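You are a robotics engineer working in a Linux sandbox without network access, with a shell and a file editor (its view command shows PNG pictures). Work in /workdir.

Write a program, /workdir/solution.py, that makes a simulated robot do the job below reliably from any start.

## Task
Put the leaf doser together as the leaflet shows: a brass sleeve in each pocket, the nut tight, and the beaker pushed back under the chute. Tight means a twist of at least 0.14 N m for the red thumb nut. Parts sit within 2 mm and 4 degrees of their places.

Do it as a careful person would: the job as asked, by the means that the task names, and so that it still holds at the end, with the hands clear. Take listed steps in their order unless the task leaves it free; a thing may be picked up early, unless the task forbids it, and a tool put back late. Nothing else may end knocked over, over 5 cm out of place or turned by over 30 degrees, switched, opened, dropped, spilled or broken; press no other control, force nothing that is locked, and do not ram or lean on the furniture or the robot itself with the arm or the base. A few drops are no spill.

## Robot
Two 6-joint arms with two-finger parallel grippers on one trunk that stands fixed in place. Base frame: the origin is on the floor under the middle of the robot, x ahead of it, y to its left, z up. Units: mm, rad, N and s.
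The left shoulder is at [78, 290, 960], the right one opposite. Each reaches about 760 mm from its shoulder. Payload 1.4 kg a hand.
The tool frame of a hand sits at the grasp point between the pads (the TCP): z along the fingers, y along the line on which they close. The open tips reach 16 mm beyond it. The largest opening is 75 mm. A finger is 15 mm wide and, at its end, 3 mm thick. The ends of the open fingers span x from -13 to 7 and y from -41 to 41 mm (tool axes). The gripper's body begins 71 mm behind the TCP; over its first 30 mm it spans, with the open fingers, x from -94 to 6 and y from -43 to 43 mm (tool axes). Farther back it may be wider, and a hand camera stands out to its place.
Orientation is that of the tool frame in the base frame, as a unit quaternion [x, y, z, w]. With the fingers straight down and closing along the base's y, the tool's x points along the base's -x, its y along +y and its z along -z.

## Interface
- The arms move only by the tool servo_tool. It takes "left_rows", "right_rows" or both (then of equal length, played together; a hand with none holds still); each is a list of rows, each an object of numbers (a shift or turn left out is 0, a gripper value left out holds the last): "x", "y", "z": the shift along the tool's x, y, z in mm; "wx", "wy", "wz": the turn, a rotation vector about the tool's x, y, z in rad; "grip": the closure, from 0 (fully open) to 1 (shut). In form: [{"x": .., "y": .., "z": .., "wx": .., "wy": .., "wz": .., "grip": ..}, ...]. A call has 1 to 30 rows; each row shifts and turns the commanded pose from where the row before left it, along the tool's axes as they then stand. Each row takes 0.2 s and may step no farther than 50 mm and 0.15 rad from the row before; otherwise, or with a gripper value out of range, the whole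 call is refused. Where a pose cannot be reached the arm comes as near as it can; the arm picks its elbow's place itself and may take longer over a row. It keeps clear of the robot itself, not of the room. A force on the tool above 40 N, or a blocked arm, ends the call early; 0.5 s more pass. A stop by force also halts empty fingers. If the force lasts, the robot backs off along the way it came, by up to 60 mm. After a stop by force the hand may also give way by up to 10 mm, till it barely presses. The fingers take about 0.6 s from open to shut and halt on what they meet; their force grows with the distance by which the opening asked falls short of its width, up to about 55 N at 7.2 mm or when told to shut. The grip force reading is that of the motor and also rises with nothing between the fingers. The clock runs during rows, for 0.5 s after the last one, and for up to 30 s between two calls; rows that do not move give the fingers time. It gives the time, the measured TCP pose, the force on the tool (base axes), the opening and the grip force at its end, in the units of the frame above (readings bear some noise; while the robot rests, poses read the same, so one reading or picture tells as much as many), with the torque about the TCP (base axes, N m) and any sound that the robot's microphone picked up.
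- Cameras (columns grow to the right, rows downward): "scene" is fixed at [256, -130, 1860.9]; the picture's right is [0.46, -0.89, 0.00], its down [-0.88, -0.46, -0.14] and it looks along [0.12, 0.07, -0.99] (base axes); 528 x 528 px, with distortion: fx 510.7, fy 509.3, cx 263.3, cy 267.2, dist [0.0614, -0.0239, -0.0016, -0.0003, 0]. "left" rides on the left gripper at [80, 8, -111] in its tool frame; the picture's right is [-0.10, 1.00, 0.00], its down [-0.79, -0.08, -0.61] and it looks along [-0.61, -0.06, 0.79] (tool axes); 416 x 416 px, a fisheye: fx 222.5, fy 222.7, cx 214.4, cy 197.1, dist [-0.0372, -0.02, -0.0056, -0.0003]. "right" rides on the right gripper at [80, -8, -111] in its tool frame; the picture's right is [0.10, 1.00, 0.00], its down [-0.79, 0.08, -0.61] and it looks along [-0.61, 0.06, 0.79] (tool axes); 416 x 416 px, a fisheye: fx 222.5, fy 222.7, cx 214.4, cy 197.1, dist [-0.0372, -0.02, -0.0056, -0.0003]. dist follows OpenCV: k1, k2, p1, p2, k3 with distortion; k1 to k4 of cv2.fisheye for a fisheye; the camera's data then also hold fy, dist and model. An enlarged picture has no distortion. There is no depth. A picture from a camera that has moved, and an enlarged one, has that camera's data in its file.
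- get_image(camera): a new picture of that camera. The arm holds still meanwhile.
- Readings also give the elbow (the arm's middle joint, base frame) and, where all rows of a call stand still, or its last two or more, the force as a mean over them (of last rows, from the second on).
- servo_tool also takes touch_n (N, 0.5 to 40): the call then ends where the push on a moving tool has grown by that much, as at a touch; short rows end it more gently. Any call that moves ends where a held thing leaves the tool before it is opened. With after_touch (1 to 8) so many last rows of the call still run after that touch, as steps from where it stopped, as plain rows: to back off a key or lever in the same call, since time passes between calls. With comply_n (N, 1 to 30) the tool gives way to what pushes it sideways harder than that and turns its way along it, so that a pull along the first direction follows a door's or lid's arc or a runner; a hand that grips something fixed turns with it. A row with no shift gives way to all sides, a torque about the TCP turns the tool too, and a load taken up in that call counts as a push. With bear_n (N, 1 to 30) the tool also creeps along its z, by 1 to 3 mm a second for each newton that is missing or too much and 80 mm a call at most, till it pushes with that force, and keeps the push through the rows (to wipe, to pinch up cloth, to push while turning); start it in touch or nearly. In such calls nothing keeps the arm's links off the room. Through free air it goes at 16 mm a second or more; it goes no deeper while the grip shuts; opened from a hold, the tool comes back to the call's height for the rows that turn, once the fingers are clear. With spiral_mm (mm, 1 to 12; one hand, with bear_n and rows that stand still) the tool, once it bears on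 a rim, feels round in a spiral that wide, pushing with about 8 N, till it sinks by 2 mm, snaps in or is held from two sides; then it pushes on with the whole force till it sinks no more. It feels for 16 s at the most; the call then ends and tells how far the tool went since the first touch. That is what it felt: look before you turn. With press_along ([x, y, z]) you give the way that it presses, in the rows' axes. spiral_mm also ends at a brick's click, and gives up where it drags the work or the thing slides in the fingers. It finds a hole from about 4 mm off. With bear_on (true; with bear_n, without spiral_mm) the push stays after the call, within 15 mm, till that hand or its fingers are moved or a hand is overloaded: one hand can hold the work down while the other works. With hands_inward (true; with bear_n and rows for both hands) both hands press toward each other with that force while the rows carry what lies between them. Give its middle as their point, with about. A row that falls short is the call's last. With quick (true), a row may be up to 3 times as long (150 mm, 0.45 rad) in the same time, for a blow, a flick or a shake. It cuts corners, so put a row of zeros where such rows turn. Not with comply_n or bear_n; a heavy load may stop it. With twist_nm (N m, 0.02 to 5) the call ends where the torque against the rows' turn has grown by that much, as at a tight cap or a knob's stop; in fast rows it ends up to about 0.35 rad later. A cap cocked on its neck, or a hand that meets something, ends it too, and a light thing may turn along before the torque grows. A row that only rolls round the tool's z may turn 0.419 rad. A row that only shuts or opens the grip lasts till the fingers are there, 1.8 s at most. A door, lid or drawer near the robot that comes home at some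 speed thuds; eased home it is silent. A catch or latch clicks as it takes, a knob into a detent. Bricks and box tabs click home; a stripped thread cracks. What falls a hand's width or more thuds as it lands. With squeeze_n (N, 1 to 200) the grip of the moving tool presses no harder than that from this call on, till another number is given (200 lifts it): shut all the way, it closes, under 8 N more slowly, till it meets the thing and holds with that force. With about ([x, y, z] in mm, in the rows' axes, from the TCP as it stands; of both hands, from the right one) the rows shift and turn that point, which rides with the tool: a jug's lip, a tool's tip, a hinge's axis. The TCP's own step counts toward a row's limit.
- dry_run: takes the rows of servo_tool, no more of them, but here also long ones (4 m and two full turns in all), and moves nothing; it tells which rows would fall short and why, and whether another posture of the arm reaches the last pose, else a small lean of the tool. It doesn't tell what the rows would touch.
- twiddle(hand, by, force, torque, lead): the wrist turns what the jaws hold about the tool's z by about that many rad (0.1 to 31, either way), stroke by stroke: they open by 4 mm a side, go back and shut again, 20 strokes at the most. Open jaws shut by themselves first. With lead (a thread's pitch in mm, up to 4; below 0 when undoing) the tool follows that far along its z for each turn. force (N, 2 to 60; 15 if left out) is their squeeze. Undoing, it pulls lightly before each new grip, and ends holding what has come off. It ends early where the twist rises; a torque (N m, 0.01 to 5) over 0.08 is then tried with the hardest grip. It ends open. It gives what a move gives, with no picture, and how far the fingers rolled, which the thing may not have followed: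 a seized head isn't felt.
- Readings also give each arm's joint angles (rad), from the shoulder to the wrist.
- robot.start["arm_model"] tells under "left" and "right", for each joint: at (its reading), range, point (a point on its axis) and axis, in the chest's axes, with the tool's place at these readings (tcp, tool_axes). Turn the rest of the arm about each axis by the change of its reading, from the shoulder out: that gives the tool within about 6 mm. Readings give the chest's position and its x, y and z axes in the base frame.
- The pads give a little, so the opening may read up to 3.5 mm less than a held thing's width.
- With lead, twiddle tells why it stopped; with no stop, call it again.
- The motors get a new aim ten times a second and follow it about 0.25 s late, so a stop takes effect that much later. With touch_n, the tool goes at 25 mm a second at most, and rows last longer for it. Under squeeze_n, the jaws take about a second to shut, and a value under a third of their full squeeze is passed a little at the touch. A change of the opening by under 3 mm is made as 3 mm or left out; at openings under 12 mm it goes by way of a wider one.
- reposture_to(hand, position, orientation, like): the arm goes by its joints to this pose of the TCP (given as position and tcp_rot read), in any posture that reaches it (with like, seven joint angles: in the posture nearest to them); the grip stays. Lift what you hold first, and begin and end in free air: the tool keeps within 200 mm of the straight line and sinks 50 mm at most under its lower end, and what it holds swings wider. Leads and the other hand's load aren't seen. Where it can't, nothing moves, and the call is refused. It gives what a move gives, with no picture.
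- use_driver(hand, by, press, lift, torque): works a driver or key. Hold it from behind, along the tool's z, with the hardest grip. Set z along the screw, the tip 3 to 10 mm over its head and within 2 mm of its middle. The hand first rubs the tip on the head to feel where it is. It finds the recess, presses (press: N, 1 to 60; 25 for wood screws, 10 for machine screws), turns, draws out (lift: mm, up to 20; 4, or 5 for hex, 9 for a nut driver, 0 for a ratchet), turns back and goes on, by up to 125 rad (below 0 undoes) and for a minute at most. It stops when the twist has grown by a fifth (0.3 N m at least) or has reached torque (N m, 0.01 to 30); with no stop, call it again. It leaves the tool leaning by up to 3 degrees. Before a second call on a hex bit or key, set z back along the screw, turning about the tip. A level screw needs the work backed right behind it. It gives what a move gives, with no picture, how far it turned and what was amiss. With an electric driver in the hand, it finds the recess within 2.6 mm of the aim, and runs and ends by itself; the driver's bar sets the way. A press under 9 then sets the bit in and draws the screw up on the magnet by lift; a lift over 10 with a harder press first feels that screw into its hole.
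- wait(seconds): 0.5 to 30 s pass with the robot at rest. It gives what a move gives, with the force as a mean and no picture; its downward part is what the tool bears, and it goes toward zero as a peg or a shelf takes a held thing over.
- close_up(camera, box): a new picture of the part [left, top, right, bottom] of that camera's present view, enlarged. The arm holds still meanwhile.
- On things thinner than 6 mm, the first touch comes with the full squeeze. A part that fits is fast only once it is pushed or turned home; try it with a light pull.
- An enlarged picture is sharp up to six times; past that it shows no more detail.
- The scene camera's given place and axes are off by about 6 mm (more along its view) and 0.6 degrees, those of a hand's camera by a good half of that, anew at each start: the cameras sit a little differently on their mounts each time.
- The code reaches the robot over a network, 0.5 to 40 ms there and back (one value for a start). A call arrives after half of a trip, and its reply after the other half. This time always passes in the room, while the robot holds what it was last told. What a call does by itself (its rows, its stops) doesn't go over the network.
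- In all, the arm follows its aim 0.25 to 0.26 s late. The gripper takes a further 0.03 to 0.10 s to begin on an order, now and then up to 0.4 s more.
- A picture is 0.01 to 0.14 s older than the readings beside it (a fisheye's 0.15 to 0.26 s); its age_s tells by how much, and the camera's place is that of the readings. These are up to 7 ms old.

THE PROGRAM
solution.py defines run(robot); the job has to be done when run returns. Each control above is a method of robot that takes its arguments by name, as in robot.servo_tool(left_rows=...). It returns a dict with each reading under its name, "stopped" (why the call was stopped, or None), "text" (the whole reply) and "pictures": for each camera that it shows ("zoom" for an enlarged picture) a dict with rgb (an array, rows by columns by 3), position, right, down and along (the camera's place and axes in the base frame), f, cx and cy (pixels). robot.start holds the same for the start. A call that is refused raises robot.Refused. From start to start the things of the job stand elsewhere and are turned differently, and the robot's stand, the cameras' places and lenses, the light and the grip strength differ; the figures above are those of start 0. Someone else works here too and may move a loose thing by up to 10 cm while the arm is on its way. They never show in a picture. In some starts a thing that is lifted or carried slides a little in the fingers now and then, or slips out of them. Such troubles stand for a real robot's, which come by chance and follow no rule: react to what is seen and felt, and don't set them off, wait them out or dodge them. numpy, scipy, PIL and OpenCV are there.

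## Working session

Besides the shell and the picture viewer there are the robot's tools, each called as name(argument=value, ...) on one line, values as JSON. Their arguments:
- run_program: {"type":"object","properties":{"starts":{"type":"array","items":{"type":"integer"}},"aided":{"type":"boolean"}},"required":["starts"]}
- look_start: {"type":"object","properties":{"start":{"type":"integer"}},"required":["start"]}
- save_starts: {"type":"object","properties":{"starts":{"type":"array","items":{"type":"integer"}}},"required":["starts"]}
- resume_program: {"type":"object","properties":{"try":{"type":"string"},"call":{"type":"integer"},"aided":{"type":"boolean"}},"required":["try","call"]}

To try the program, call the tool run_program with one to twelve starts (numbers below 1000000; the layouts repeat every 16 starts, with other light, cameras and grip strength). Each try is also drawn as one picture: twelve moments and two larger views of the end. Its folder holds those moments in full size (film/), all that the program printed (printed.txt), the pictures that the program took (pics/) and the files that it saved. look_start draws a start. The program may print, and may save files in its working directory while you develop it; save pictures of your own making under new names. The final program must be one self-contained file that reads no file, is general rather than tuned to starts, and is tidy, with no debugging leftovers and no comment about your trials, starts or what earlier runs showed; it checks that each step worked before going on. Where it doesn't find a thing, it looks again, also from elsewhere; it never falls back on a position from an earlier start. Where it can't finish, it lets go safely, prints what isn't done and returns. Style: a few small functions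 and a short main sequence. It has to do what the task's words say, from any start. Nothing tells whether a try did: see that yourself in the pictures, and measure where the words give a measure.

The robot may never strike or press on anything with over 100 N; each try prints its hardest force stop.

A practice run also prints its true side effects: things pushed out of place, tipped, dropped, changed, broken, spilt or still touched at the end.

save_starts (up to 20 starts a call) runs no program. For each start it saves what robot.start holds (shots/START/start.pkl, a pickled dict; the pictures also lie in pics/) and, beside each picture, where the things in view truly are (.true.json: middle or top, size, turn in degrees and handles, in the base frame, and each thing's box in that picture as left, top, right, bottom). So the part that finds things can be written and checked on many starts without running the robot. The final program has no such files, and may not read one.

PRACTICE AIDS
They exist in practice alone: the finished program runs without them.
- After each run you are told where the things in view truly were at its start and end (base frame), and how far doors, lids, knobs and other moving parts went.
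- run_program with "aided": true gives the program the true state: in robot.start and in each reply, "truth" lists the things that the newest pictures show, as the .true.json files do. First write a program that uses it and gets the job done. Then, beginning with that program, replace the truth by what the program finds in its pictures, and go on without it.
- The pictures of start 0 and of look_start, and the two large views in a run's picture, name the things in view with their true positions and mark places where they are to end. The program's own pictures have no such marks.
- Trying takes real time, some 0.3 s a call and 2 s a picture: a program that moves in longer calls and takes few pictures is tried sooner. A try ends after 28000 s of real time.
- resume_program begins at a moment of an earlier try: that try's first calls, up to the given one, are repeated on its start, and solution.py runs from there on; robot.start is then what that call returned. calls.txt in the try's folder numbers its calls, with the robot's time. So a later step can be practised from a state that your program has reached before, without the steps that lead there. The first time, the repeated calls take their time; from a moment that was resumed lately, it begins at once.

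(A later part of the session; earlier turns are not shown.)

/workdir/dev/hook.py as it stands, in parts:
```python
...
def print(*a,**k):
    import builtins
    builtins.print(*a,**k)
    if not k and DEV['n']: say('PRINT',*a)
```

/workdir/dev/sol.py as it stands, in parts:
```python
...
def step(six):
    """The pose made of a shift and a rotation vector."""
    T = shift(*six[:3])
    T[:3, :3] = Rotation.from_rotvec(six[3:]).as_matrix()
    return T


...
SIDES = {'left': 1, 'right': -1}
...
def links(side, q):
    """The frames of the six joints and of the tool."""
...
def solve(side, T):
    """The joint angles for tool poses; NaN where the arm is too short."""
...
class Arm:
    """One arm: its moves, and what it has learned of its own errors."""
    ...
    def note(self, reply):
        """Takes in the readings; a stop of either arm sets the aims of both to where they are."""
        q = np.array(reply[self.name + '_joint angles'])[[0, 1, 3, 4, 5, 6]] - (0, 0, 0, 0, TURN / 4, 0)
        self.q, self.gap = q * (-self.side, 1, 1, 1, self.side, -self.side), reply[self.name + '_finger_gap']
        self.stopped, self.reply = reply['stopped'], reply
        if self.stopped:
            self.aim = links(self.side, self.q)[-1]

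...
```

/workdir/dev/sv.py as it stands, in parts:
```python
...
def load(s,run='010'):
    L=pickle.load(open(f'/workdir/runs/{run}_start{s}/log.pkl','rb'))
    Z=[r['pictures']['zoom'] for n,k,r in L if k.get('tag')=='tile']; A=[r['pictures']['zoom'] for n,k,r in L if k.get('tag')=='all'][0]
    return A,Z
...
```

View /workdir/runs/022_start13/film.png

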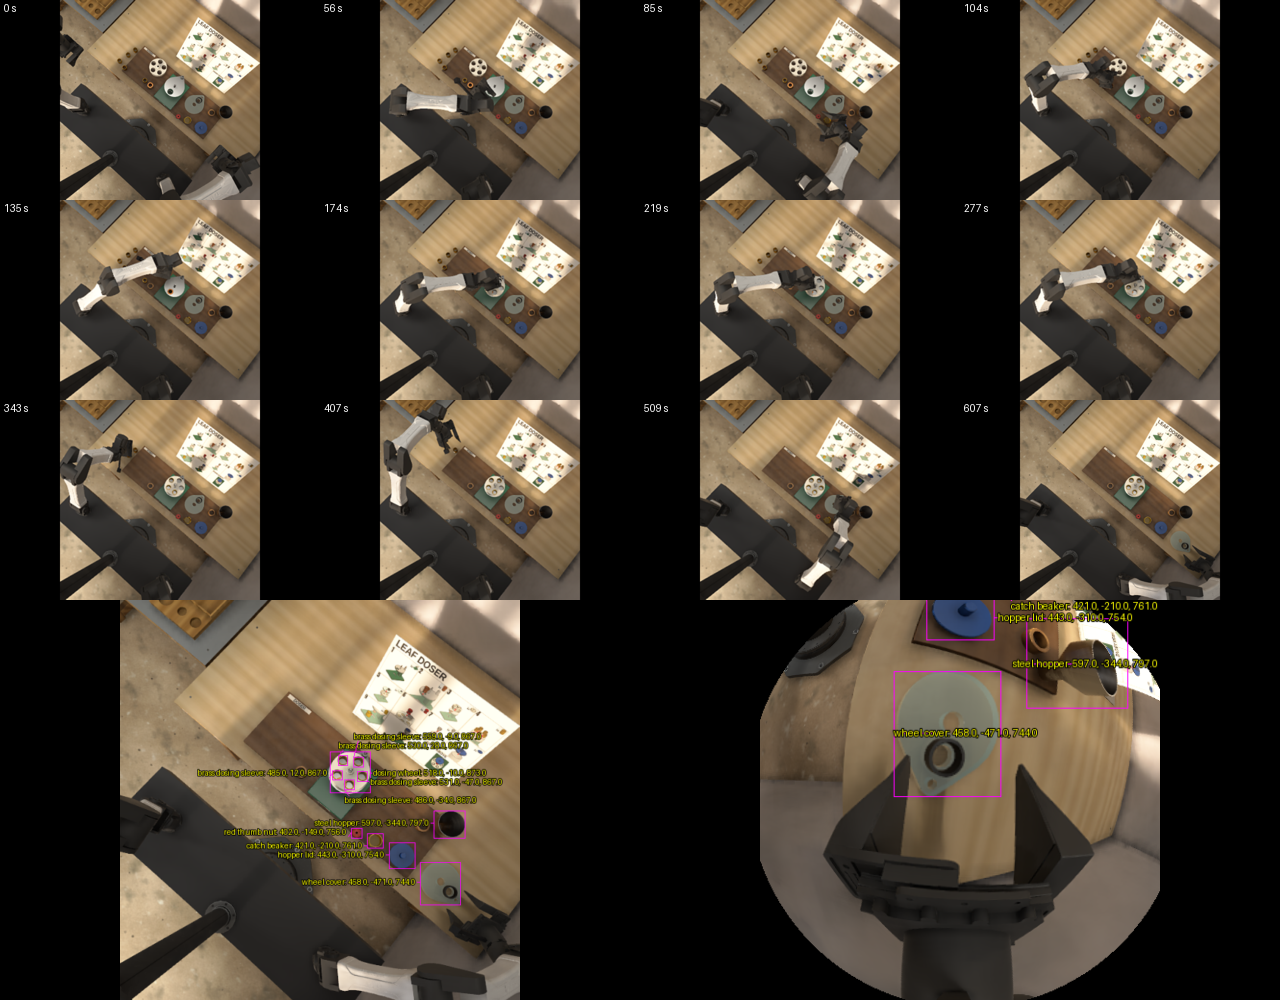

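```bash
cd /workdir; export OMP_NUM_THREADS=1; cat > dev/lag.py <<'P'
exec(open('/workdir/dev/sol.py').read()); exec(open('/workdir/dev/hook.py').read())
import glob
def chain(start,parts):
    class R: pass
    R.start=pickle.load(open(start,'rb')); L=[]
    for run,last in parts: L+=[l for l in pickle.load(open(f'/workdir/runs/{run}/log.pkl','rb')) if l[0]<=last]
    out=[]; arms=[]; arms+=[Arm(R,n,arms) for n in SIDES]
    for n,nm,kw,r in L:
        if nm!='servo_tool': continue
        a=arms['right_rows' in kw]; name=a.name
        A=[solve(a.side,a.aim)]; q0=a.q
        for row in kw[name+'_rows']: a.aim=a.aim@step(np.array([row.get(k,0) for k in ('x','y','z','wx','wy','wz')])); A.append(solve(a.side,a.aim))
        for b in arms: b.note(r)
        out.append(dict(n=n,side=a.side,A=np.array(A),q0=q0,q=a.q,grip=r[name+'_gripper_force'],stopped=r['stopped'],kw=set(kw),run=parts[0][0],t=r['time_s']))
    return out
if __name__=='__main__':
    run=sys.argv[1]; D=chain(f'/workdir/runs/{run}/start.pkl',((run,9999),))
    for d in D:
        if any(int(a)<=d['n']<=int(b) for a,b in zip(sys.argv[2::2],sys.argv[3::2])):
            T=links(d['side'],d['q'])[-1]
            print(d['n'],len(d['A']),'dq',(d['q']-d['q0'])*1000,'aim-q',(d['A'][-1]-d['q'])*1000,'daim',(d['A'][-1]-d['A'][0])*1000,T[:3,3],'STOP'*bool(d['stopped']))
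P
python3 dev/lag.py 022_start13 88 105 146 153 238 262 | sed 's/  */ /g'
```

```text
88 19 dq [-489. 134. -775. 424. -706. 977.] aim-q [ -6.6 9.5 -11.5 -21.8 -7.5 3.3] daim [-498.4 159.1 -774.9 391.2 -716.7 977.6] [471.9 18.4 956.6] 
89 12 dq [ -7. 32. 56. -92. -5. 2.] aim-q [ 5.6 11. -1.9 8.1 3.1 7.4] daim [ 5.2 33.5 65.6 -62.2 5.6 6.1] [472.8 12.7 932.2] 
92 13 dq [ 2. 1. 32. -51. 9. -2.] aim-q [ 4.8 4.8 5.8 -16.7 -0.7 9.3] daim [ 1.2 -5.2 39.7 -75.8 5.2 -0. ] [475.6 13.8 926.3] 
94 14 dq [ 2. -5. -6. 7. -5. 7.] aim-q [ 2. 8.6 8.1 -20.6 1.5 3. ] daim [-0.8 -1.2 -3.7 3.1 -2.8 0.7] [476.3 14. 930.1] 
96 13 dq [ 0. 4. 4. -10. 3. -5.] aim-q [ 1.4 3.6 4. -12. 0.4 7.7] daim [-0.6 -1. -0.1 -1.4 1.9 -0.3] [477.1 13.8 928. ] 
98 14 dq [ -4. -4. -11. 15. -9. -2.] aim-q [ 4.3 5.4 13. -23.4 6.9 7.3] daim [-1.1 -2.2 -2.1 3.6 -2.5 -2.3] [475. 10.8 932.2] 
100 13 dq [ 0. -3. 7. -3. 4. 2.] aim-q [ 3.7 6.2 11.7 -26.6 5.7 5.9] daim [-0.5 -2.2 5.7 -6.1 2.8 0.5] [474.5 12.1 931.3] 
102 13 dq [0. 0. 2. 0. 2. 4.] aim-q [ 4.7 7.4 10.9 -28.3 6.1 5. ] daim [ 1. 1.2 1.2 -1.8 2.3 3.2] [474.4 12.7 930.6] 
104 9 dq [ -2. 21. 51. -89. -2. 0.] aim-q [ 7.2 24.9 20.9 -35.3 0.3 6.9] daim [ 0.4 38.6 61. -96. -7.7 1.9] [476. 10.1 913.3] STOP
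148 13 dq [ 5. -11. 45. -44. -9. 9.] aim-q [ 4.9 7.3 7.2 -23.9 8.1 5.7] daim [ 4.1 -10.3 47.2 -65.6 -7. 6.5] [473.7 -38.4 930.9] 
150 14 dq [ 4. 0. -7. -2. 0. -4.] aim-q [ 1.4 8.9 5. -18.3 7.8 9.9] daim [ 0.5 1.6 -9.2 3.6 -0.3 0.2] [476.7 -38.3 933.9] 
152 8 dq [ -6. 14. 65. -94. 0. -1.] aim-q [ 0.9 24.8 8.2 -20.4 8.3 1.2] daim [ -6.5 29.9 68.3 -96.1 0.5 -9.7] [475.5 -41.7 914.8] STOP
238 16 dq [ 337. -27. -624. 658. -148. 145.] aim-q [ -0.6 -0.7 -11.5 -44.3 -2.6 3.8] daim [ 335.9 3.6 -622.3 626. -156.6 146. ] [547.7 -27.2 945.7] 
239 13 dq [ 0. 8. 76. -115. -9. 2.] aim-q [ 1.4 3.7 -2.5 -14.8 13.6 6.9] daim [ 2. 12.4 85.1 -85.5 7.2 5.1] [555.2 -24.9 926.6] 
242 16 dq [ 0. 77. -164. 132. 16. -23.] aim-q [ 1.2 -17.5 16.1 -44.3 11.2 8.1] daim [ -0.2 55.8 -145.4 102.6 13.6 -21.8] [559.4 -20.9 929.5] 
244 9 dq [-4. 0. 21. -5. -4. -2.] aim-q [ 5.9 19.8 110.1 -163.9 12.5 8.4] daim [ 0.7 37.3 114.9 -124.6 -2.7 -1.7] [557.8 -25.1 922.4] STOP
246 17 dq [ -2. 21. -70. 28. 9. -10.] aim-q [ 3.9 -28.8 27.5 -36.7 9.6 12.2] daim [ 1.9 -7.8 -42.5 -8.7 18.6 2.2] [565.1 -21.5 933.1] 
248 16 dq [ 2. -14. 30. -12. 2. 8.] aim-q [ 3.1 -13.1 2.9 -23.8 10.8 8.4] daim [1.2 1.7 5.4 0.9 3.2 4.2] [561.3 -21.4 931.4] 
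250 16 dq [ 0. 18. -16. 7. 5. 0.] aim-q [ 3.8 -22.4 9.2 -19.5 5.1 7.4] daim [ 0.7 8.7 -9.7 11.3 -0.6 -1. ] [562. -20.1 926.5] 
252 16 dq [ 2. 5. -5. 9. 2. 0.] aim-q [ 1.4 -26.9 14.3 -24.6 4.4 6.8] daim [-0.4 0.5 0.1 3.9 1.3 -0.5] [560.3 -19.3 924.6] 
254 16 dq [-2. -4. -9. 7. -9. -3.] aim-q [ 2.7 -22.5 21.5 -28.3 12.6 8.1] daim [-0.8 0.4 -1.8 3.3 -0.8 -1.7] [562.1 -21.5 929.2] 
256 16 dq [-2. 0. 14. -7. 10. -4.] aim-q [ 4.9 -18.4 4.3 -16.3 5.3 11. ] daim [ 0.2 4.1 -3.2 5. 2.7 -1.2] [560.7 -21.8 925.1] 
258 9 dq [-1. 2. 20. -9. -1. -1.] aim-q [ 6.9 9.8 103. -128.4 -8.2 12.5] daim [ 1. 30.2 118.7 -121.1 -14.5 0.5] [558.9 -23.6 917.8] STOP
260 17 dq [ 3. 5. -49. 42. -7. 3.] aim-q [ 3.1 -17.4 17.7 -32.1 10.7 5.8] daim [ 6.1 -12.4 -31.3 9.9 3.7 8.8] [559.5 -22.5 928. ] 
262 9 dq [-2. 2. 9. 3. -4. -2.] aim-q [ 7.1 16.1 121.3 -152.5 3. 11.5] daim [ 2. 35.5 112.6 -117.4 -11.7 3.7] [558.1 -25.3 923.3] STOP
```

```bash
cd /workdir && wc -l src/*.py dev/*.py && cat src/a_geometry.py src/e_arm.py
```

```text
   122 src/a_geometry.py
   235 src/b_shapes.py
   179 src/c_vision.py
   219 src/d_world.py
   210 src/e_arm.py
    96 src/f_plan.py
   105 src/g_cell.py
   177 src/h_job.py
    40 src/i_main.py
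    75 dev/base.py
    20 dev/cal1.py
    38 dev/cal2.py
    10 dev/cal3.py
    88 dev/dims.py
    29 dev/dims2.py
    23 dev/dims3.py
    11 dev/dims4.py
    18 dev/dims5.py
    45 dev/dv.py
    22 dev/fing.py
    20 dev/fing2.py
     6 dev/fm.py
    12 dev/fr1.py
    79 dev/hook.py
    42 dev/kin.py
    21 dev/lag.py
    11 dev/lay.py
     7 dev/mont.py
    17 dev/shapes.py
  1399 dev/sol.py
    30 dev/sv.py
    35 dev/sv2.py
    17 dev/sv3.py
    28 dev/sv4.py
    18 dev/t1.py
    21 dev/t2.py
    16 dev/t3.py
     7 dev/t4.py
    10 dev/t5.py
    17 dev/t6.py
    14 dev/t7.py
    13 dev/t8.py
    16 dev/t9.py
   166 dev/vis.py
    10 dev/x_cal.py
    19 dev/x_job.py
    28 dev/x_nut.py
    28 dev/x_nut2.py
    34 dev/x_rep.py
    29 dev/x_survey.py
  3932 total
"""Puts the leaf doser together.

Things are found by fitting their outlines to pictures, grasps are planned
against a model of the bench, and the hand cameras guide every fit.
Lengths are in mm, angles in rad, poses are 4 x 4 matrices in the base frame.
"""
from functools import cached_property
from itertools import product

import cv2
import numpy as np
from numpy.linalg import inv, norm
from scipy.spatial import ConvexHull
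from scipy.spatial.transform import Rotation

X, Y, Z = 0, 1, 2
TURN = 2 * np.pi


class Trouble(Exception):
    """A step did not work."""


# ---------------------------------------------------------------- geometry

def shift(x=0, y=0, z=0):
    T = np.tile(np.eye(4), np.broadcast(x, y, z).shape + (1, 1))
    T[..., X, 3], T[..., Y, 3], T[..., Z, 3] = x, y, z
    return T


def spin(axis, angle):
    i, j = (axis + 1) % 3, (axis + 2) % 3
    T = np.tile(np.eye(4), np.shape(angle) + (1, 1))
    T[..., i, i] = T[..., j, j] = np.cos(angle)
    T[..., i, j], T[..., j, i] = -np.sin(angle), np.sin(angle)
    return T


def step(six):
    """The pose made of a shift and a rotation vector."""
    T = shift(*six[:3])
    T[:3, :3] = Rotation.from_rotvec(six[3:]).as_matrix()
    return T


def between(A, B):
    """The step from pose A to pose B, in the axes of A."""
    T = inv(A) @ B
    return np.r_[T[:3, 3], Rotation.from_matrix(T[:3, :3]).as_rotvec()]


def carry(T, points):
    return np.atleast_2d(points) @ np.swapaxes(T[..., :3, :3], -1, -2) + T[..., None, :3, 3]


def angles(count):
    return np.arange(count) * TURN / count


def tilt(T):
    return np.arccos(np.clip(T[Z, Z], -1, 1))


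def swing(a, b):
    """The smallest rotation that turns direction a into direction b."""
    axis = np.cross(a, b)
    return step(np.r_[0, 0, 0, axis * np.arctan2(norm(axis), np.dot(a, b)) / (norm(axis) + 1e-12)])


def spread(*sigmas):
    return np.diag(np.square(sigmas, dtype=float))


# -------------------------------------------------------------- kinematics

SIDES = {'left': 1, 'right': -1}
LIMITS = np.array([[-2.58, -1.535, 0.4, -1.535, -1.535, -2.059], [2.58, 2.059, 3.054, 1.535, 1.535, 2.059]])
AXES = (Z, Y, Y, Y, Z, X)
UPPER, FORE, CRANK, WRIST = 264., 245., 60., 74.1
TOOL = spin(Y, TURN / 4) @ shift(44, 0, 166.3)


def links(side, q):
    """The frames of the six joints and of the tool."""
    offsets = (shift(60, 300 * side, 960), shift(20), shift(z=UPPER) @ spin(Y, -TURN / 4),
               shift(FORE, 0, CRANK), shift(WRIST), np.eye(4))
    frames = [np.eye(4)]
    for offset, axis, angle in zip(offsets, AXES, np.moveaxis(q, -1, 0)):
        frames.append(frames[-1] @ offset @ spin(axis, angle))
    return frames[1:] + [frames[-1] @ TOOL]


def solve(side, T):
    """The joint angles for tool poses; NaN where the arm is too short."""
    W = shift(-60, -300 * side, -960) @ T @ inv(TOOL)
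    q0 = np.arctan2(W[..., Y, 3], W[..., X, 3])
    W = spin(Z, -q0) @ W
    bend = np.arctan2(-W[..., Z, X], W[..., X, X])
    out, up = W[..., X, 3] - 20 - WRIST * np.cos(bend), W[..., Z, 3] + WRIST * np.sin(bend)
    fore = np.hypot(FORE, CRANK)
    cosine = (out ** 2 + up ** 2 - UPPER ** 2 - fore ** 2) / (2 * UPPER * fore)
    elbow = np.arccos(np.where(abs(cosine) < 1, cosine, np.nan))
    q1 = np.arctan2(out, up) - np.arctan2(fore * np.sin(elbow), UPPER + fore * cosine)
    q2 = elbow + np.arctan2(CRANK, FORE)
    return np.stack([q0, q1, q2, bend - q1 - q2 + TURN / 4, np.arcsin(np.clip(W[..., Y, X], -1, 1)),
                     np.arctan2(-W[..., Y, Z], W[..., Y, Y])], -1)


def slack(q):
    """How far the joints are from their limits; the elbow's way to a straight arm counts little."""
    return np.nan_to_num(np.minimum((q - LIMITS[0]) / (1, 1, 3, 1, 1, 1), LIMITS[1] - q), nan=-1).min(-1)


def weight_torques(side, q):
    """About what the arm's own weight puts on each joint, in N m."""
    frames = links(side, q)
    at = [frame[..., :3, 3] for frame in frames]
    masses = ((1, 1.3, (at[1] + at[2]) / 2), (2, 1.0, (at[2] + at[3]) / 2), (3, 0.45, (at[3] + at[4]) / 2),
              (5, 1.0, (at[4] + at[6]) / 2))
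    return np.stack([sum(mass * (np.cross(centre - at[j], (0, 0, -9.81e-3)) * frames[j][..., :3, axis]).sum(-1)
                         for link, mass, centre in masses if link >= j) for j, axis in enumerate(AXES)], -1)
# ---------------------------------------------------------------- the arms

READY, PARKED = np.array([0.2, -0.3, 1.7, 1.2, 0, 0]), np.array([1.8, -0.4, 1.9, 1.3, 0, 0])
FULL_GAP, BACK_OFF, RUN_UP, UP = 75, 42, 34, np.array([0, 0, 1.])
FOREARM = [(x, 0, CRANK) for x in (120, 180, FORE)]
# How far the joints trail their aims when they turn down and up, and how much more for each N m of weight.
LAGS, LAG_GROWTH = np.array([[-4, -4, -11, -14, -9, -7], [4, 2, 8, 11, 7, 8]]) / 1000, np.array([0, .0018, 0, 0, 0, 0])
# The readings' errors: offset, give under weight and scale of each joint, then the shifts of shoulder and tool.
ERROR_DOUBT = spread(.015, .035, .05, .035, .03, .03, 0, .002, .005, .01, .01, .006, *[.01] * 6, 12, 12, 3, 2, 2, 3)
ERROR_DRIFT = np.array([.002, .003, .004, .005, .005, .005])
GRASP_DOUBT = spread(2.5, .7, 2.5, .03, .08, .03)


class Arm:
    """One arm: its moves, and what it has learned of its own errors."""

    def __init__(self, robot, name, both):
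        self.robot, self.name, self.side, self.both = robot, name, SIDES[name], both
        self.lens, self.hand = robot.start['pictures'][name], make_hand(SIDES[name])
        self.radii = np.r_[self.hand[:, 3], [48] * len(FOREARM)]
        self.note(robot.start | {'stopped': True})
        self.mount = inv(self.aim) @ camera_pose(self.lens)
        self.errors, self.doubt, self.lags = np.zeros(len(ERROR_DOUBT)), ERROR_DOUBT.copy(), LAGS.copy()
        self.held, self.grasp = None, None

    def note(self, reply):
        """Takes in the readings; a stop of either arm sets the aims of both to where they are."""
        q = np.array(reply[self.name + '_joint angles'])[[0, 1, 3, 4, 5, 6]] - (0, 0, 0, 0, TURN / 4, 0)
        self.q, self.gap = q * (-self.side, 1, 1, 1, self.side, -self.side), reply[self.name + '_finger_gap']
        self.stopped, self.reply = reply['stopped'], reply
        if self.stopped:
            self.aim = links(self.side, self.q)[-1]

    def misreading(self, q, errors):
        return errors[..., :6] + errors[..., 6:12] * weight_torques(self.side, q) + errors[..., 12:18] * (
            q - (0, 0.5, 1.5, 0.6, 0, 0))

    def tool_at(self, q, errors=None):
        """Where the tool truly is at these joint readings."""
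        e = self.errors if errors is None else errors
        return shift(*e.T[18:21]) @ links(self.side, q + self.misreading(q, e))[-1] @ shift(*e.T[21:])

    def joints_for(self, T):
        """The joint readings at which the tool is truly at T."""
        q = solve(self.side, shift(*-self.errors[18:21]) @ T @ shift(*-self.errors[21:]))
        return q - self.misreading(q - self.errors[:6], self.errors)

    @property
    def tool(self):
        return self.tool_at(self.q)

    @property
    def camera(self):
        return self.tool @ self.mount

    def clearances(self, q, gap, things, load=np.zeros((0, 3))):
        """For each posture, how far each sphere of hand, forearm and load is from the things."""
        frames, tool = links(self.side, q), self.tool_at(q)
        hand = self.hand[:, :3] + np.multiply.outer(gap, np.outer(self.hand[:, 4], (0, 1, 0)))
        points = np.concatenate([carry(tool, hand), carry(frames[2], FOREARM), carry(tool, load)], 1)
        nearest = np.full(points.shape[:2], 100.)
        for thing in things:
            near = ((points - thing.middle) ** 2).sum(2) < (thing.shape.radius + 90) ** 2
            nearest[near] = np.minimum(nearest[near], thing.distance(points[near]))
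        nearest[:, :len(self.radii)] -= self.radii
        return nearest

    def drive(self, aims, gap=None, **options):
        """Plays one row for each set of joint aims."""
        rows = []
        for T in links(self.side, aims)[-1]:
            six = between(self.aim, T)
            six = np.r_[six[:3].round(1), six[3:].round(3)]
            self.aim = self.aim @ step(six)
            rows.append(dict(zip(('x', 'y', 'z', 'wx', 'wy', 'wz'), six.tolist())))
        if gap is not None:
            rows[0]['grip'] = round(1 - min(gap / FULL_GAP, 1), 3)
        before = self.q
        for first in range(0, len(rows), 30):
            reply = self.robot.servo_tool(**{self.name + '_rows': rows[first:first + 30]}, **options)
            for arm in self.both:
                arm.note(reply)
            if self.stopped:
                break
        self.doubt[:6, :6] += np.diag(ERROR_DRIFT ** 2 * (abs(self.q - before) + 0.1))

    def follow(self, aims, gap=None, **options):
        """Drives through the aims in steps that a row allows, and comes to rest."""
        aims = np.vstack([solve(self.side, self.aim), aims])
        if not np.isfinite(aims).all():
            raise Trouble('out of reach')
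        rows = []
        for a, b in zip(aims, aims[1:]):
            moves = 8 * np.diff(links(self.side, np.linspace(a, b, 9))[-1], axis=0)
            count = max(norm(moves[:, :3, 3], axis=1).max() / 36, norm(moves[:, :3, :3], axis=(1, 2)).max() / 0.18)
            rows += list(np.linspace(a, b, 2 + int(count))[1:])
        self.drive(np.array(rows + rows[-1:] * 2), gap, **options)
        if self.stopped and not options.keys() & {'touch_n', 'twist_nm'}:
            raise Trouble(self.stopped)

    def set_gap(self, gap, **options):
        self.follow([solve(self.side, self.aim)], gap, **options)

    def glide(self, path, **options):
        """Leads the joints along a path, each aim as far ahead as its joint trails; gives what is left to go."""
        lead, aims = solve(self.side, self.aim) - self.q, []
        for last, q, more in zip([self.q, *path], path, LAG_GROWTH * abs(weight_torques(self.side, path))):
            lead = np.clip(lead + 8 * (q - last), self.lags[0] - more, self.lags[1] + more)
            aims.append(q + lead)
        self.follow(aims, **options)
        return path[-1] - self.q

    def line(self, start, offset):
        return self.joints_for(shift(*np.outer(offset, np.linspace(0, 1, 2 + int(norm(offset) / 7)))) @ start)

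    def shift_by(self, offset, **options):
        return self.glide(self.line(self.tool, offset), **options)

    def approach(self, goal, back, free=True):
        """Comes to a tool pose from goal + back after a run-up for every joint, so that their lag is known."""
        q = self.line(goal, back)[::-1]
        ways = np.where(q[-1] - q[3] > -0.006, 1, -1)
        q[:3] -= np.outer((1, 2 / 3, 1 / 3), ways * (0.016 - (q[3] - q[0]) * ways).clip(0))
        left = self.glide(np.vstack([self.line(self.tool, (goal[:3, 3] + back - self.tool[:3, 3]) * 0.7), q[0], q]))
        if free:
            self.lags[(ways + 1) // 2, range(6)] += 0.4 * left.clip(-0.015, 0.015)

    def grip(self, part, grasp, **options):
        self.set_gap(0, **options)
        self.held, self.grasp = part, grasp

    def lift(self):
        """Raises what has been gripped, and learns how far its weight bends the arm."""
        self.lags[:, 1:4] += 0.8 * self.shift_by(BACK_OFF * UP)[1:4]

    def let_go(self, wider=16):
        self.held, self.lags = None, LAGS.copy()
        self.set_gap(self.gap + wider)

    def travel(self, end, things, gap=None):
        """Goes to a posture by the shortest of several arcs that keeps clear of the things."""
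        if not np.isfinite(end).all():
            raise Trouble('out of reach')
        for other in self.both:
            if other is not self:
                other.park()
        load = np.zeros((0, 3)) if self.held is None else carry(self.grasp, self.held.shape.points[::15])
        best = (np.inf, None)
        for out, into in product((0, 0.12, 0.3, 0.55, 1), repeat=2):
            corners = np.array([self.q, self.q, end, end])
            corners[1:3, 1:4] += [[out], [into]] * (READY[1:4] - corners[1:3, 1:4])
            q = np.vstack([np.linspace(a, b, 2 + int(abs(b - a).max() / 0.04)) for a, b in zip(corners, corners[1:])])
            room = self.clearances(q, max(self.gap, gap or 0), [t for t in things if t is not self.held], load).min(1)
            steps = abs(np.diff(q, axis=0)).max(1)
            if room.min() > min(5, room[0] - 1, room[-1] - 1):
                best = min(best, (steps @ (1 + ((40 - room[1:]).clip(0) / 12) ** 2), corners[1:]), key=lambda b: b[0])
        if best[1] is None:
            raise Trouble('no free way')
        self.follow(best[1], gap)

    def park(self):
        """Draws the hand up and in, and swings it out of the scene camera's way."""
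        if self.q[0] * self.side < PARKED[0] - 0.1:
            self.follow([np.r_[self.q[0], READY[1:4], self.q[4:]], PARKED * (self.side, 1, 1, 1, 1, 1)])

    def look(self, points, margin=10):
        """An enlarged picture that holds the points, and a margin in mm round them."""
        points = carry(inv(self.camera), points)
        u, size = raw_pixels(self.lens, points), np.array(self.lens['rgb'].shape[1::-1])
        side = np.clip(np.ptp(u, axis=0).max() + 2 * margin * self.lens['f'] / np.median(norm(points, axis=1)), 70, 300)
        corner = np.clip((u.min(0) + u.max(0) - side) / 2, 0, size - side)
        box = np.r_[corner, corner + side].astype(int).tolist()
        return View(self.robot.close_up(camera=self.name, box=box)['pictures']['zoom'])

    def sight(self, view):
        return Sight(view, self.camera, [(make_fingers(self.gap), inv(self.mount))], slop=3)

    def find_fingers(self):
        """Learns from the open fingers where the camera sits on the hand."""
        fingers, doubt = make_fingers(self.gap), spread(2.5, 2.5, 2.5, .006, .006, .006)
        self.mount = inv(fit([self.look(self.tool[:3, 3], 48)], fingers, inv(self.mount), doubt)[0])

    def measure(self, views, thing, doubt, things, least=0.3):
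        """Fits a thing to pictures just taken, and shares the surprise between the thing and the arm's errors."""
        prior, covers = inv(self.camera) @ thing.pose, self.sight(views[0]).covered_by(things, thing)
        nudged = self.tool_at(self.q, self.errors + 1e-4 * np.eye(len(self.errors))) @ self.mount
        A = np.array([between(prior, inv(T) @ thing.pose) for T in nudged]).T * 1e4
        S = A @ self.doubt @ A.T + doubt
        C, H, _ = fit(views, thing.shape, prior, S, covers)
        if agreement(views[0], thing.shape, C, covers) < least:
            return False
        gain = self.doubt @ A.T @ inv(S)
        self.errors = self.errors + gain @ between(prior, C)
        self.doubt = self.doubt - gain @ (S - inv(inv(S) + H)) @ gain.T
        if thing.kind in COUNTS:
            thing.pose = self.camera @ C
        return True

    def measure_grasp(self, views, things):
        """Finds how the held part lies between the fingers."""
        part, pivot = self.held, self.grasp[:3, :3].T
        part.pose = self.tool @ self.grasp
        prior, covers = inv(self.mount) @ self.grasp, self.sight(views[0]).covered_by(things, part)
        A = np.block([[pivot, np.cross(np.eye(3), carry(inv(self.grasp), PAD)[0]) @ pivot], [0 * pivot, pivot]])
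        for doubt in (GRASP_DOUBT, 16 * GRASP_DOUBT):
            C = fit(views, part.shape, prior, A @ doubt @ A.T, covers)[0]
            if agreement(views[0], part.shape, C, covers) > 0.3:
                self.grasp, part.pose = self.mount @ C, self.camera @ C
                return
        raise Trouble(f'the {part.kind} is not in the fingers')
```

```bash
cd /workdir && cat src/h_job.py src/i_main.py src/g_cell.py
```

```text
# ----------------------------------------------------------------- the job

# What each part goes onto, and where it then sits on that.
SEATS = {
    'chute': ('stand', [shift(-PITCH_CIRCLE, 0, DECK_TOP - 39)]),
    'wheel': ('stand', [shift(z=DECK_TOP)]),
    'sleeve': ('wheel', POCKETS),
    'cover': ('stand', [shift(z=142.4)]),
    'nut': ('stand', [shift(z=154.8)]),
    'hopper': ('cover', [shift(PITCH_CIRCLE, 0, 12)]),
    'lid': ('hopper', [shift(z=107.3)]),
    'beaker': ('stand', [shift(-88, 0, BASE_TOP)]),
}


def host_of(bench, kind):
    return next(thing for thing in bench.things() if thing.kind == SEATS[kind][0])


def free_seats(bench, kind):
    """The poses on its host at which a part may end, all that look alike included."""
    host = host_of(bench, kind)
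    taken = [part.pose[:3, 3] for part in bench.all(kind) if part.mounted]
    return np.concatenate([seat @ symmetries(kind) for seat in SEATS[kind][1]
                           if all(norm((host.pose @ seat)[:3, 3] - place) > 35 for place in taken)])


def take(arm, bench, part, hold, gap):
    """Looks at the part from close by, grips it and lifts it."""
    goal = part.pose @ hold
    arm.travel(arm.joints_for(shift(*way_back(part.kind, goal)) @ goal), bench.things(), gap)
    if not arm.measure([arm.look(part.points, 12)], part, bench.doubt(part, 4), bench.things()):
        raise Trouble(f'the {part.kind} is not where it was')
    goal = part.pose @ hold
    if not np.isfinite(effort(arm, goal[None], gap, way_back(part.kind, goal), bench.things(part), 0.02)[0]):
        raise Trouble(f'the {part.kind} cannot be gripped as planned')
    for _ in range(3):
        arm.approach(goal, way_back(part.kind, goal))
        if norm(between(arm.tool @ shift(*PAD), goal @ shift(*PAD))[:3]) < 2.2:
            break
    arm.grip(part, shift(y=-carry(inv(arm.tool) @ goal, PAD)[0, Y]) @ inv(arm.tool) @ part.pose, squeeze_n=200)
    arm.lift()
    arm.measure_grasp([arm.look(carry(arm.tool @ arm.grasp, part.shape.points), 12)], bench.things())


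def easiest(arm, bench, poses, lift):
    """Of these poses of the held part, the index of the one that the arm reaches best from above."""
    costs = effort(arm, poses @ inv(arm.grasp), arm.gap + 8, lift * UP, bench.things(arm.held), 0.02)
    if not np.isfinite(costs.min()):
        raise Trouble(f'the {arm.held.kind} cannot be put there as it is held')
    return costs.argmin()


def set_down(arm, bench, places):
    part = arm.held
    poses = np.concatenate([place @ symmetries(part.kind) for place in places])
    pose = poses[easiest(arm, bench, shift(z=4) @ poses, BACK_OFF)]
    arm.travel(arm.joints_for(shift(z=BACK_OFF) @ pose @ inv(arm.grasp)), bench.things())
    arm.approach(shift(z=10) @ pose @ inv(arm.grasp), 32 * UP)
    arm.shift_by(-22 * UP, touch_n=4)
    part.pose = pose
    arm.let_go()
    arm.shift_by(way_back(part.kind, arm.tool))


def look_at_fit(arm, bench, host, seat, wide=False):
    """Measures the held part and its host; gives how far the part is from its seat."""
    part = arm.held
    part.pose = arm.tool @ arm.grasp
    views = [arm.look(np.vstack([part.points, carry(host.pose @ seat, part.shape.points)]), 12)]
    if wide:
        views.insert(0, arm.look(bench.stand.points[bench.stand.shape.points[:, Z] > 95]))
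    arm.measure_grasp(views[::-1], bench.things())
    if wide or host is bench.stand:
        arm.measure(views, bench.stand, FIXED, bench.things())
    if host is not bench.stand:
        arm.measure(views, host, host.doubt(0.3, 0.2, 0.003, 0.05 if host.kind == 'wheel' else 0.005), bench.things())
    part.pose = arm.tool @ arm.grasp
    return part.middle - carry(host.pose @ seat, part.shape.middle)[0]


def insert(arm, bench):
    """Brings the held part over its seat, feels it in and lets go."""
    part = arm.held
    host, seats, (clear, entry, release) = host_of(bench, part.kind), free_seats(bench, part.kind), DEPTHS[part.kind]
    seat = seats[easiest(arm, bench, shift(z=release + 4) @ host.pose @ seats, clear - release - 4 + RUN_UP)]

    def above(height):
        return shift(z=height) @ host.pose @ seat @ inv(arm.grasp)
    arm.travel(arm.joints_for(above(clear + RUN_UP)), bench.things())
    arm.approach(above(clear + 14), (RUN_UP - 14) * UP)
    say('HIGH', look_at_fit(arm, bench, host, seat, wide=True))
    for attempt in range(14):
        arm.approach(above(entry + 7), (clear - entry - 7 + RUN_UP) * UP)
        offset = look_at_fit(arm, bench, host, seat)
        say('HOVER', offset)
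        if norm(offset[:2]) > 0.8 + 0.15 * attempt:
            continue
        arm.shift_by((release - 10) * UP - offset, touch_n=4)
        say('read', (arm.tool - above(0))[:3, 3], arm.reply[arm.name + '_contact_force'])
        offset = look_at_fit(arm, bench, host, seat)
        say('PROBE', offset)
        if offset[Z] < max(entry - 4, release + 2):
            break
    else:
        raise Trouble(f'the {part.kind} does not go in')
    if offset[Z] > release + 2:
        arm.shift_by((release - 10 - offset[Z]) * UP, touch_n=8)
        say('DOWN', (arm.tool - above(0))[:3, 3], arm.reply[arm.name + '_contact_force'])
    arm.let_go()
    part.pose, part.mounted = host.pose @ seat, True
    arm.shift_by(way_back(part.kind, arm.tool))
    arm.measure([arm.look(part.points, 12)], part, part.doubt(.5, 3, .03, .03), bench.things())
    say('END', six(between(host.pose @ seat, part.pose)))
    if part.kind in ('cover', 'hopper', 'sleeve', 'chute', 'lid'):
        part.pose = host.pose @ seat


def tighten(arms, bench):
    """Turns the nut down stroke by stroke, until it is seated and has twice resisted a firm twist."""
    (nut,), (cover,), holds = bench.all('nut'), bench.all('cover'), grasps('nut')[0]
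    seat, yaws = bench.pose @ SEATS['nut'][1][0], -angles(36)
    tools = (seat @ shift(z=-7) @ spin(Z, yaws) @ holds[:, None]).reshape(-1, 4, 4)
    costs = np.array([effort(arm, tools, 46, 14 * UP, bench.things(nut)) for arm in arms]).reshape(2, -1, 36)
    a, g, k = np.unravel_index(sum(np.roll(costs, -i, 2) for i in range(8)).argmin(), costs.shape)
    arm, stroke = arms[a], seat @ spin(Z, yaws[k] - np.linspace(0, 1.22, 12)) @ holds[g]
    height, resisted = 7, 0
    arm.travel(arm.joints_for(shift(z=height + 27) @ stroke[0]), bench.things(), 46)
    for count in range(60):
        views = [arm.look(np.vstack([cover.points, nut.points]), 5)]
        arm.measure(views, Thing('cover', cover.pose), FIXED, bench.things(cover))
        nut.pose = shift(z=height) @ seat
        if not arm.measure(views, nut, nut.doubt(.3, 2, .01, .01), bench.things()):
            raise Trouble('the nut is not on its stud')
        height = nut.pose[Z, 3] - cover.pose[Z, 3] - 12.4
        say('NUT', count, '%.1f' % height, resisted, carry(inv(nut.pose) @ arm.tool, PAD)[0])
        if resisted >= 2 and height < 1:
            return arm.shift_by(BACK_OFF * UP)
        if not count:
            arm.approach(shift(z=height - 3) @ stroke[0], 30 * UP, free=False)
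        arm.set_gap(0, squeeze_n=40)
        arm.glide(arm.joints_for(shift(z=height - 4) @ stroke), twist_nm=0.25)
        resisted = resisted + 1 if 'torque' in (arm.stopped or '') else 0
        arm.set_gap(46)
        back = arm.joints_for(shift(z=height - 3) @ stroke)
        arm.glide(back[norm(back - arm.q, axis=1).argmin()::-1])
    raise Trouble('the nut does not get tight')


def push_beaker(arms, bench):
    """Pushes the beaker along the base with the fingertips until it stands in its stop."""
    (beaker,), home = bench.all('beaker'), bench.pose @ shift(-PITCH_CIRCLE, 0, BASE_TOP)
    for _ in range(4):
        way = home[:3, 3] - beaker.pose[:3, 3]
        pushes = (home @ spin(Z, np.linspace(-.3, .3, 7)) @ shift(-21, 0, 14))[:, None] @ spin(Y, -np.radians(range(50, 76, 5)))
        pushes = (pushes @ DOWN @ shift(5, 0, -14.3)).reshape(-1, 4, 4)
        backs = -(norm(way) + 14) * np.cross(pushes[:, :3, Y], UP)
        costs = np.array([effort(arm, pushes, 16, backs, bench.things(beaker)) for arm in arms])
        costs += 0.1 * norm(np.cross(backs, way), axis=1) / norm(way)
        a, k = np.unravel_index(costs.argmin(), costs.shape)
        say('push', a, k, costs.min())
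        arm, start = arms[a], shift(*backs[k]) @ pushes[k]
        arm.travel(arm.joints_for(shift(z=BACK_OFF) @ start), bench.things(), 16)
        arm.measure([arm.look(beaker.points, 40)], bench.stand, FIXED, bench.things())
        arm.approach(start, BACK_OFF * UP)
        arm.shift_by(pushes[k][:3, 3] - arm.tool[:3, 3] - 8 * backs[k] / norm(backs[k]), touch_n=6)
        say('pushed', (arm.tool - pushes[k])[:3, 3], arm.reply[arm.name + '_contact_force'])
        arm.shift_by(-55 * home[:3, X] + 20 * UP)
        beaker.pose = home
        views = [arm.look(beaker.points, 50)]
        arm.measure(views, bench.stand, FIXED, bench.things())
        if not arm.measure(views, beaker, beaker.doubt(8, .3, .01, .01), bench.things()):
            raise Trouble('the beaker is not under the chute')
        say('BEAKER', six(between(home, beaker.pose)))
        if norm(beaker.pose[:2, 3] - home[:2, 3]) < 1.6:
            return
    raise Trouble('the beaker does not reach its stop')
def free_hand(cell, arm):
    """Backs off after a mishap and puts down what is still between the fingers."""
    if arm.held is None:
        return
    arm.shift_by(30 * UP)
    if arm.gap > 1.5:
        set_down(arm, cell.bench, stages(cell.arms, cell.bench, arm.held))
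    else:
        middle = carry(arm.tool, PAD)
        arm.held.pose = shift(*middle[0, :2], cell.bench.level(middle)[0])
        arm.let_go()


def mount(cell, kind):
    """Gets one part of this kind onto its seat, by way of the table where no single grip will do."""
    bench = cell.bench
    for _ in range(10):
        part = cell.find(kind)
        arm, hold, gap, stage = plan(cell.arms, bench, part, host_of(bench, kind).pose @ free_seats(bench, kind))
        try:
            take(arm, bench, part, hold, gap)
            if stage is None:
                return insert(arm, bench)
            set_down(arm, bench, [stage])
        except Trouble as trouble:
            print(f'{kind}: {trouble}; trying again')
            free_hand(cell, arm)
    raise Trouble(f'the {kind} does not get to its place')


def run(robot):
    cell, steps = Cell(robot), ['chute', 'wheel', *['sleeve'] * 5, 'cover', 'nut', 'hopper', 'lid', 'beaker']
    cell.get_ready()
    for kind in steps:
        mount(cell, kind)
        if kind == 'nut':
            tighten(cell.arms, cell.bench)
    push_beaker(cell.arms, cell.bench)
    for arm in cell.arms:
        arm.park()
# --------------------------------------------------------------- surveying

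def scene_view(robot, camera, points):
    """One sharp picture of the part of the scene that holds the points."""
    lens = robot.start['pictures']['scene']
    size, points = np.array(lens['rgb'].shape[1::-1]), carry(inv(camera), points)
    u, side = raw_pixels(lens, points), int(300 * lens['f'] / np.median(norm(points, axis=1)))
    u = u[(u > 0).all(1) & (u < size).all(1)]
    corners = np.clip(u.min(0) + np.unique((u - u.min(0)) // (side - 6), axis=0) * (side - 6) - 3, 0, size - side)
    boxes = [(0, 0, *size)] + [(*corner, *corner + side) for corner in corners]
    whole, *tiles = (robot.close_up(camera='scene', box=[int(n) for n in box])['pictures']['zoom'] for box in boxes)
    return View(mosaic(whole, tiles))


def work_space(pose):
    return carry(pose, list(product(range(-180, 261, 20), range(-500, 501, 20), (0, 100))))


def find_bench(robot):
    """The bench with its leaflet, and a scene picture whose camera is placed so as to agree with it."""
    lens, shape = robot.start['pictures']['scene'], SHAPES['stand and board']
    camera = camera_pose(lens)
    whole = View(robot.close_up(camera='scene', box=[0, 0, *lens['rgb'].shape[1::-1]])['pictures']['zoom'])
    guesses = shift(*np.array(list(product((470, 600), (-70, 70), [BOARD_TOP]))).T)[:, None] @ spin(Z, np.linspace(-.2, .2, 9))
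    pose = locate(Sight(whole, camera), shape, guesses.reshape(-1, 4, 4), 70, 2)
    view = scene_view(robot, camera, work_space(pose))
    C = fit([view], shape, inv(camera) @ pose, spread(12, 12, 10, .012, .012, .03))[0]
    if agreement(view, shape, C, ()) < 0.3:
        raise Trouble('the stand is not in sight')
    seen = camera @ C
    bench = Bench(shift(*seen[:2, 3], BOARD_TOP) @ spin(Z, np.arctan2(seen[Y, X], seen[X, X])))
    sight = Sight(view, bench.pose @ inv(C))
    guesses = bench.pose @ shift(230, 0, -BOARD) @ spin(Z, np.linspace(-.7, .7, 29))
    bench.fixtures.append(Thing('leaflet', locate(sight, SHAPES['leaflet'], guesses, 260, 8)))
    return bench, sight


def viewpoint(arm, things, spot, distance, avoid=()):
    """A posture from which the hand camera looks down on a spot, unlike those to avoid."""
    q = RANDOM.uniform((-1.2, -0.6, 0.8, -0.3, -1, -1), (1.2, 1.2, 2.4, 1.4, 1, 1), (4000, 6))
    cameras = arm.tool_at(q) @ arm.mount
    rays = spot - cameras[:, :3, 3]
    away = norm(rays, axis=1)
    sideways = norm(rays / away[:, None] - cameras[:, :3, :3] @ (0, -0.2, 1), axis=1)
    costs = 3 * sideways ** 2 + 4 * np.log(away / distance) ** 2 + rays[:, Z] / away
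    costs += sum(np.exp(-norm(q - other, axis=1) ** 2) for other in avoid)
    q = q[np.argsort(costs)[:200]]
    return q[np.argmax(arm.clearances(q, FULL_GAP, things).min(1) > 45)]


def calibrate(arm, bench):
    """Looks at the stand from several postures to learn the arm's errors."""
    target, postures = Thing('stand and board', bench.pose), []
    for distance in (420, 300, 300):
        postures.append(viewpoint(arm, bench.things(), bench.stand.middle, distance, postures))
        arm.travel(postures[-1], bench.things())
        if not arm.measure([arm.look(bench.stand.points, 30)], target, FIXED, bench.things()):
            print(f'the {arm.name} camera did not make out the stand')
    arm.park()


FIXED = spread(.2, .2, .2, .001, .001, .001)


class Cell:
    """The robot at its bench."""

    def __init__(self, robot):
        self.robot, self.arms, self.bench, self.camera, self.postures = robot, [], None, None, []
        self.arms += [Arm(robot, name, self.arms) for name in SIDES]

    def get_ready(self):
        for arm in self.arms:
            arm.follow([READY * (arm.side, 1, 1, 1, 1, 1)], FULL_GAP)
            arm.find_fingers()
            arm.park()
        self.bench, sight = find_bench(self.robot)
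        self.camera = sight.camera
        self.bench.update(sight)
        for arm in self.arms:
            calibrate(arm, self.bench)

    def survey(self):
        for arm in self.arms:
            arm.park()
        self.bench.update(Sight(scene_view(self.robot, self.camera, work_space(self.bench.pose)), self.camera))

    def inspect(self, spot, radius, target=None):
        """Looks at a spot with the nearer hand's camera, from a new side each time; gives the parts found."""
        arm = min(self.arms, key=lambda arm: abs(spot[Y] - 300 * arm.side))
        self.postures.append(viewpoint(arm, self.bench.things(), spot, 2.1 * radius, self.postures))
        arm.travel(self.postures[-1], self.bench.things(), FULL_GAP)
        return self.bench.update(arm.sight(arm.look(spot, radius)), target)

    def find(self, kind):
        """A loose part of this kind that has just been seen from close by."""
        bench, self.postures = self.bench, []
        sweep = carry(bench.pose, list(product((-60, 140), (-150, 150, -400, 400), [0])))
        for spot in [None, *sweep, None, *sweep, None]:
            for part in sorted(bench.loose(kind), key=lambda part: abs(np.sin(tilt(part.pose))) + part.middle[X] / 1000):
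                found = [other for other in self.inspect(part.middle, 125, part) if other.kind == kind]
                if found:
                    return found[0]
            self.survey() if spot is None else self.inspect(spot, 170)
        raise Trouble(f'the {kind} is nowhere to be seen')
```

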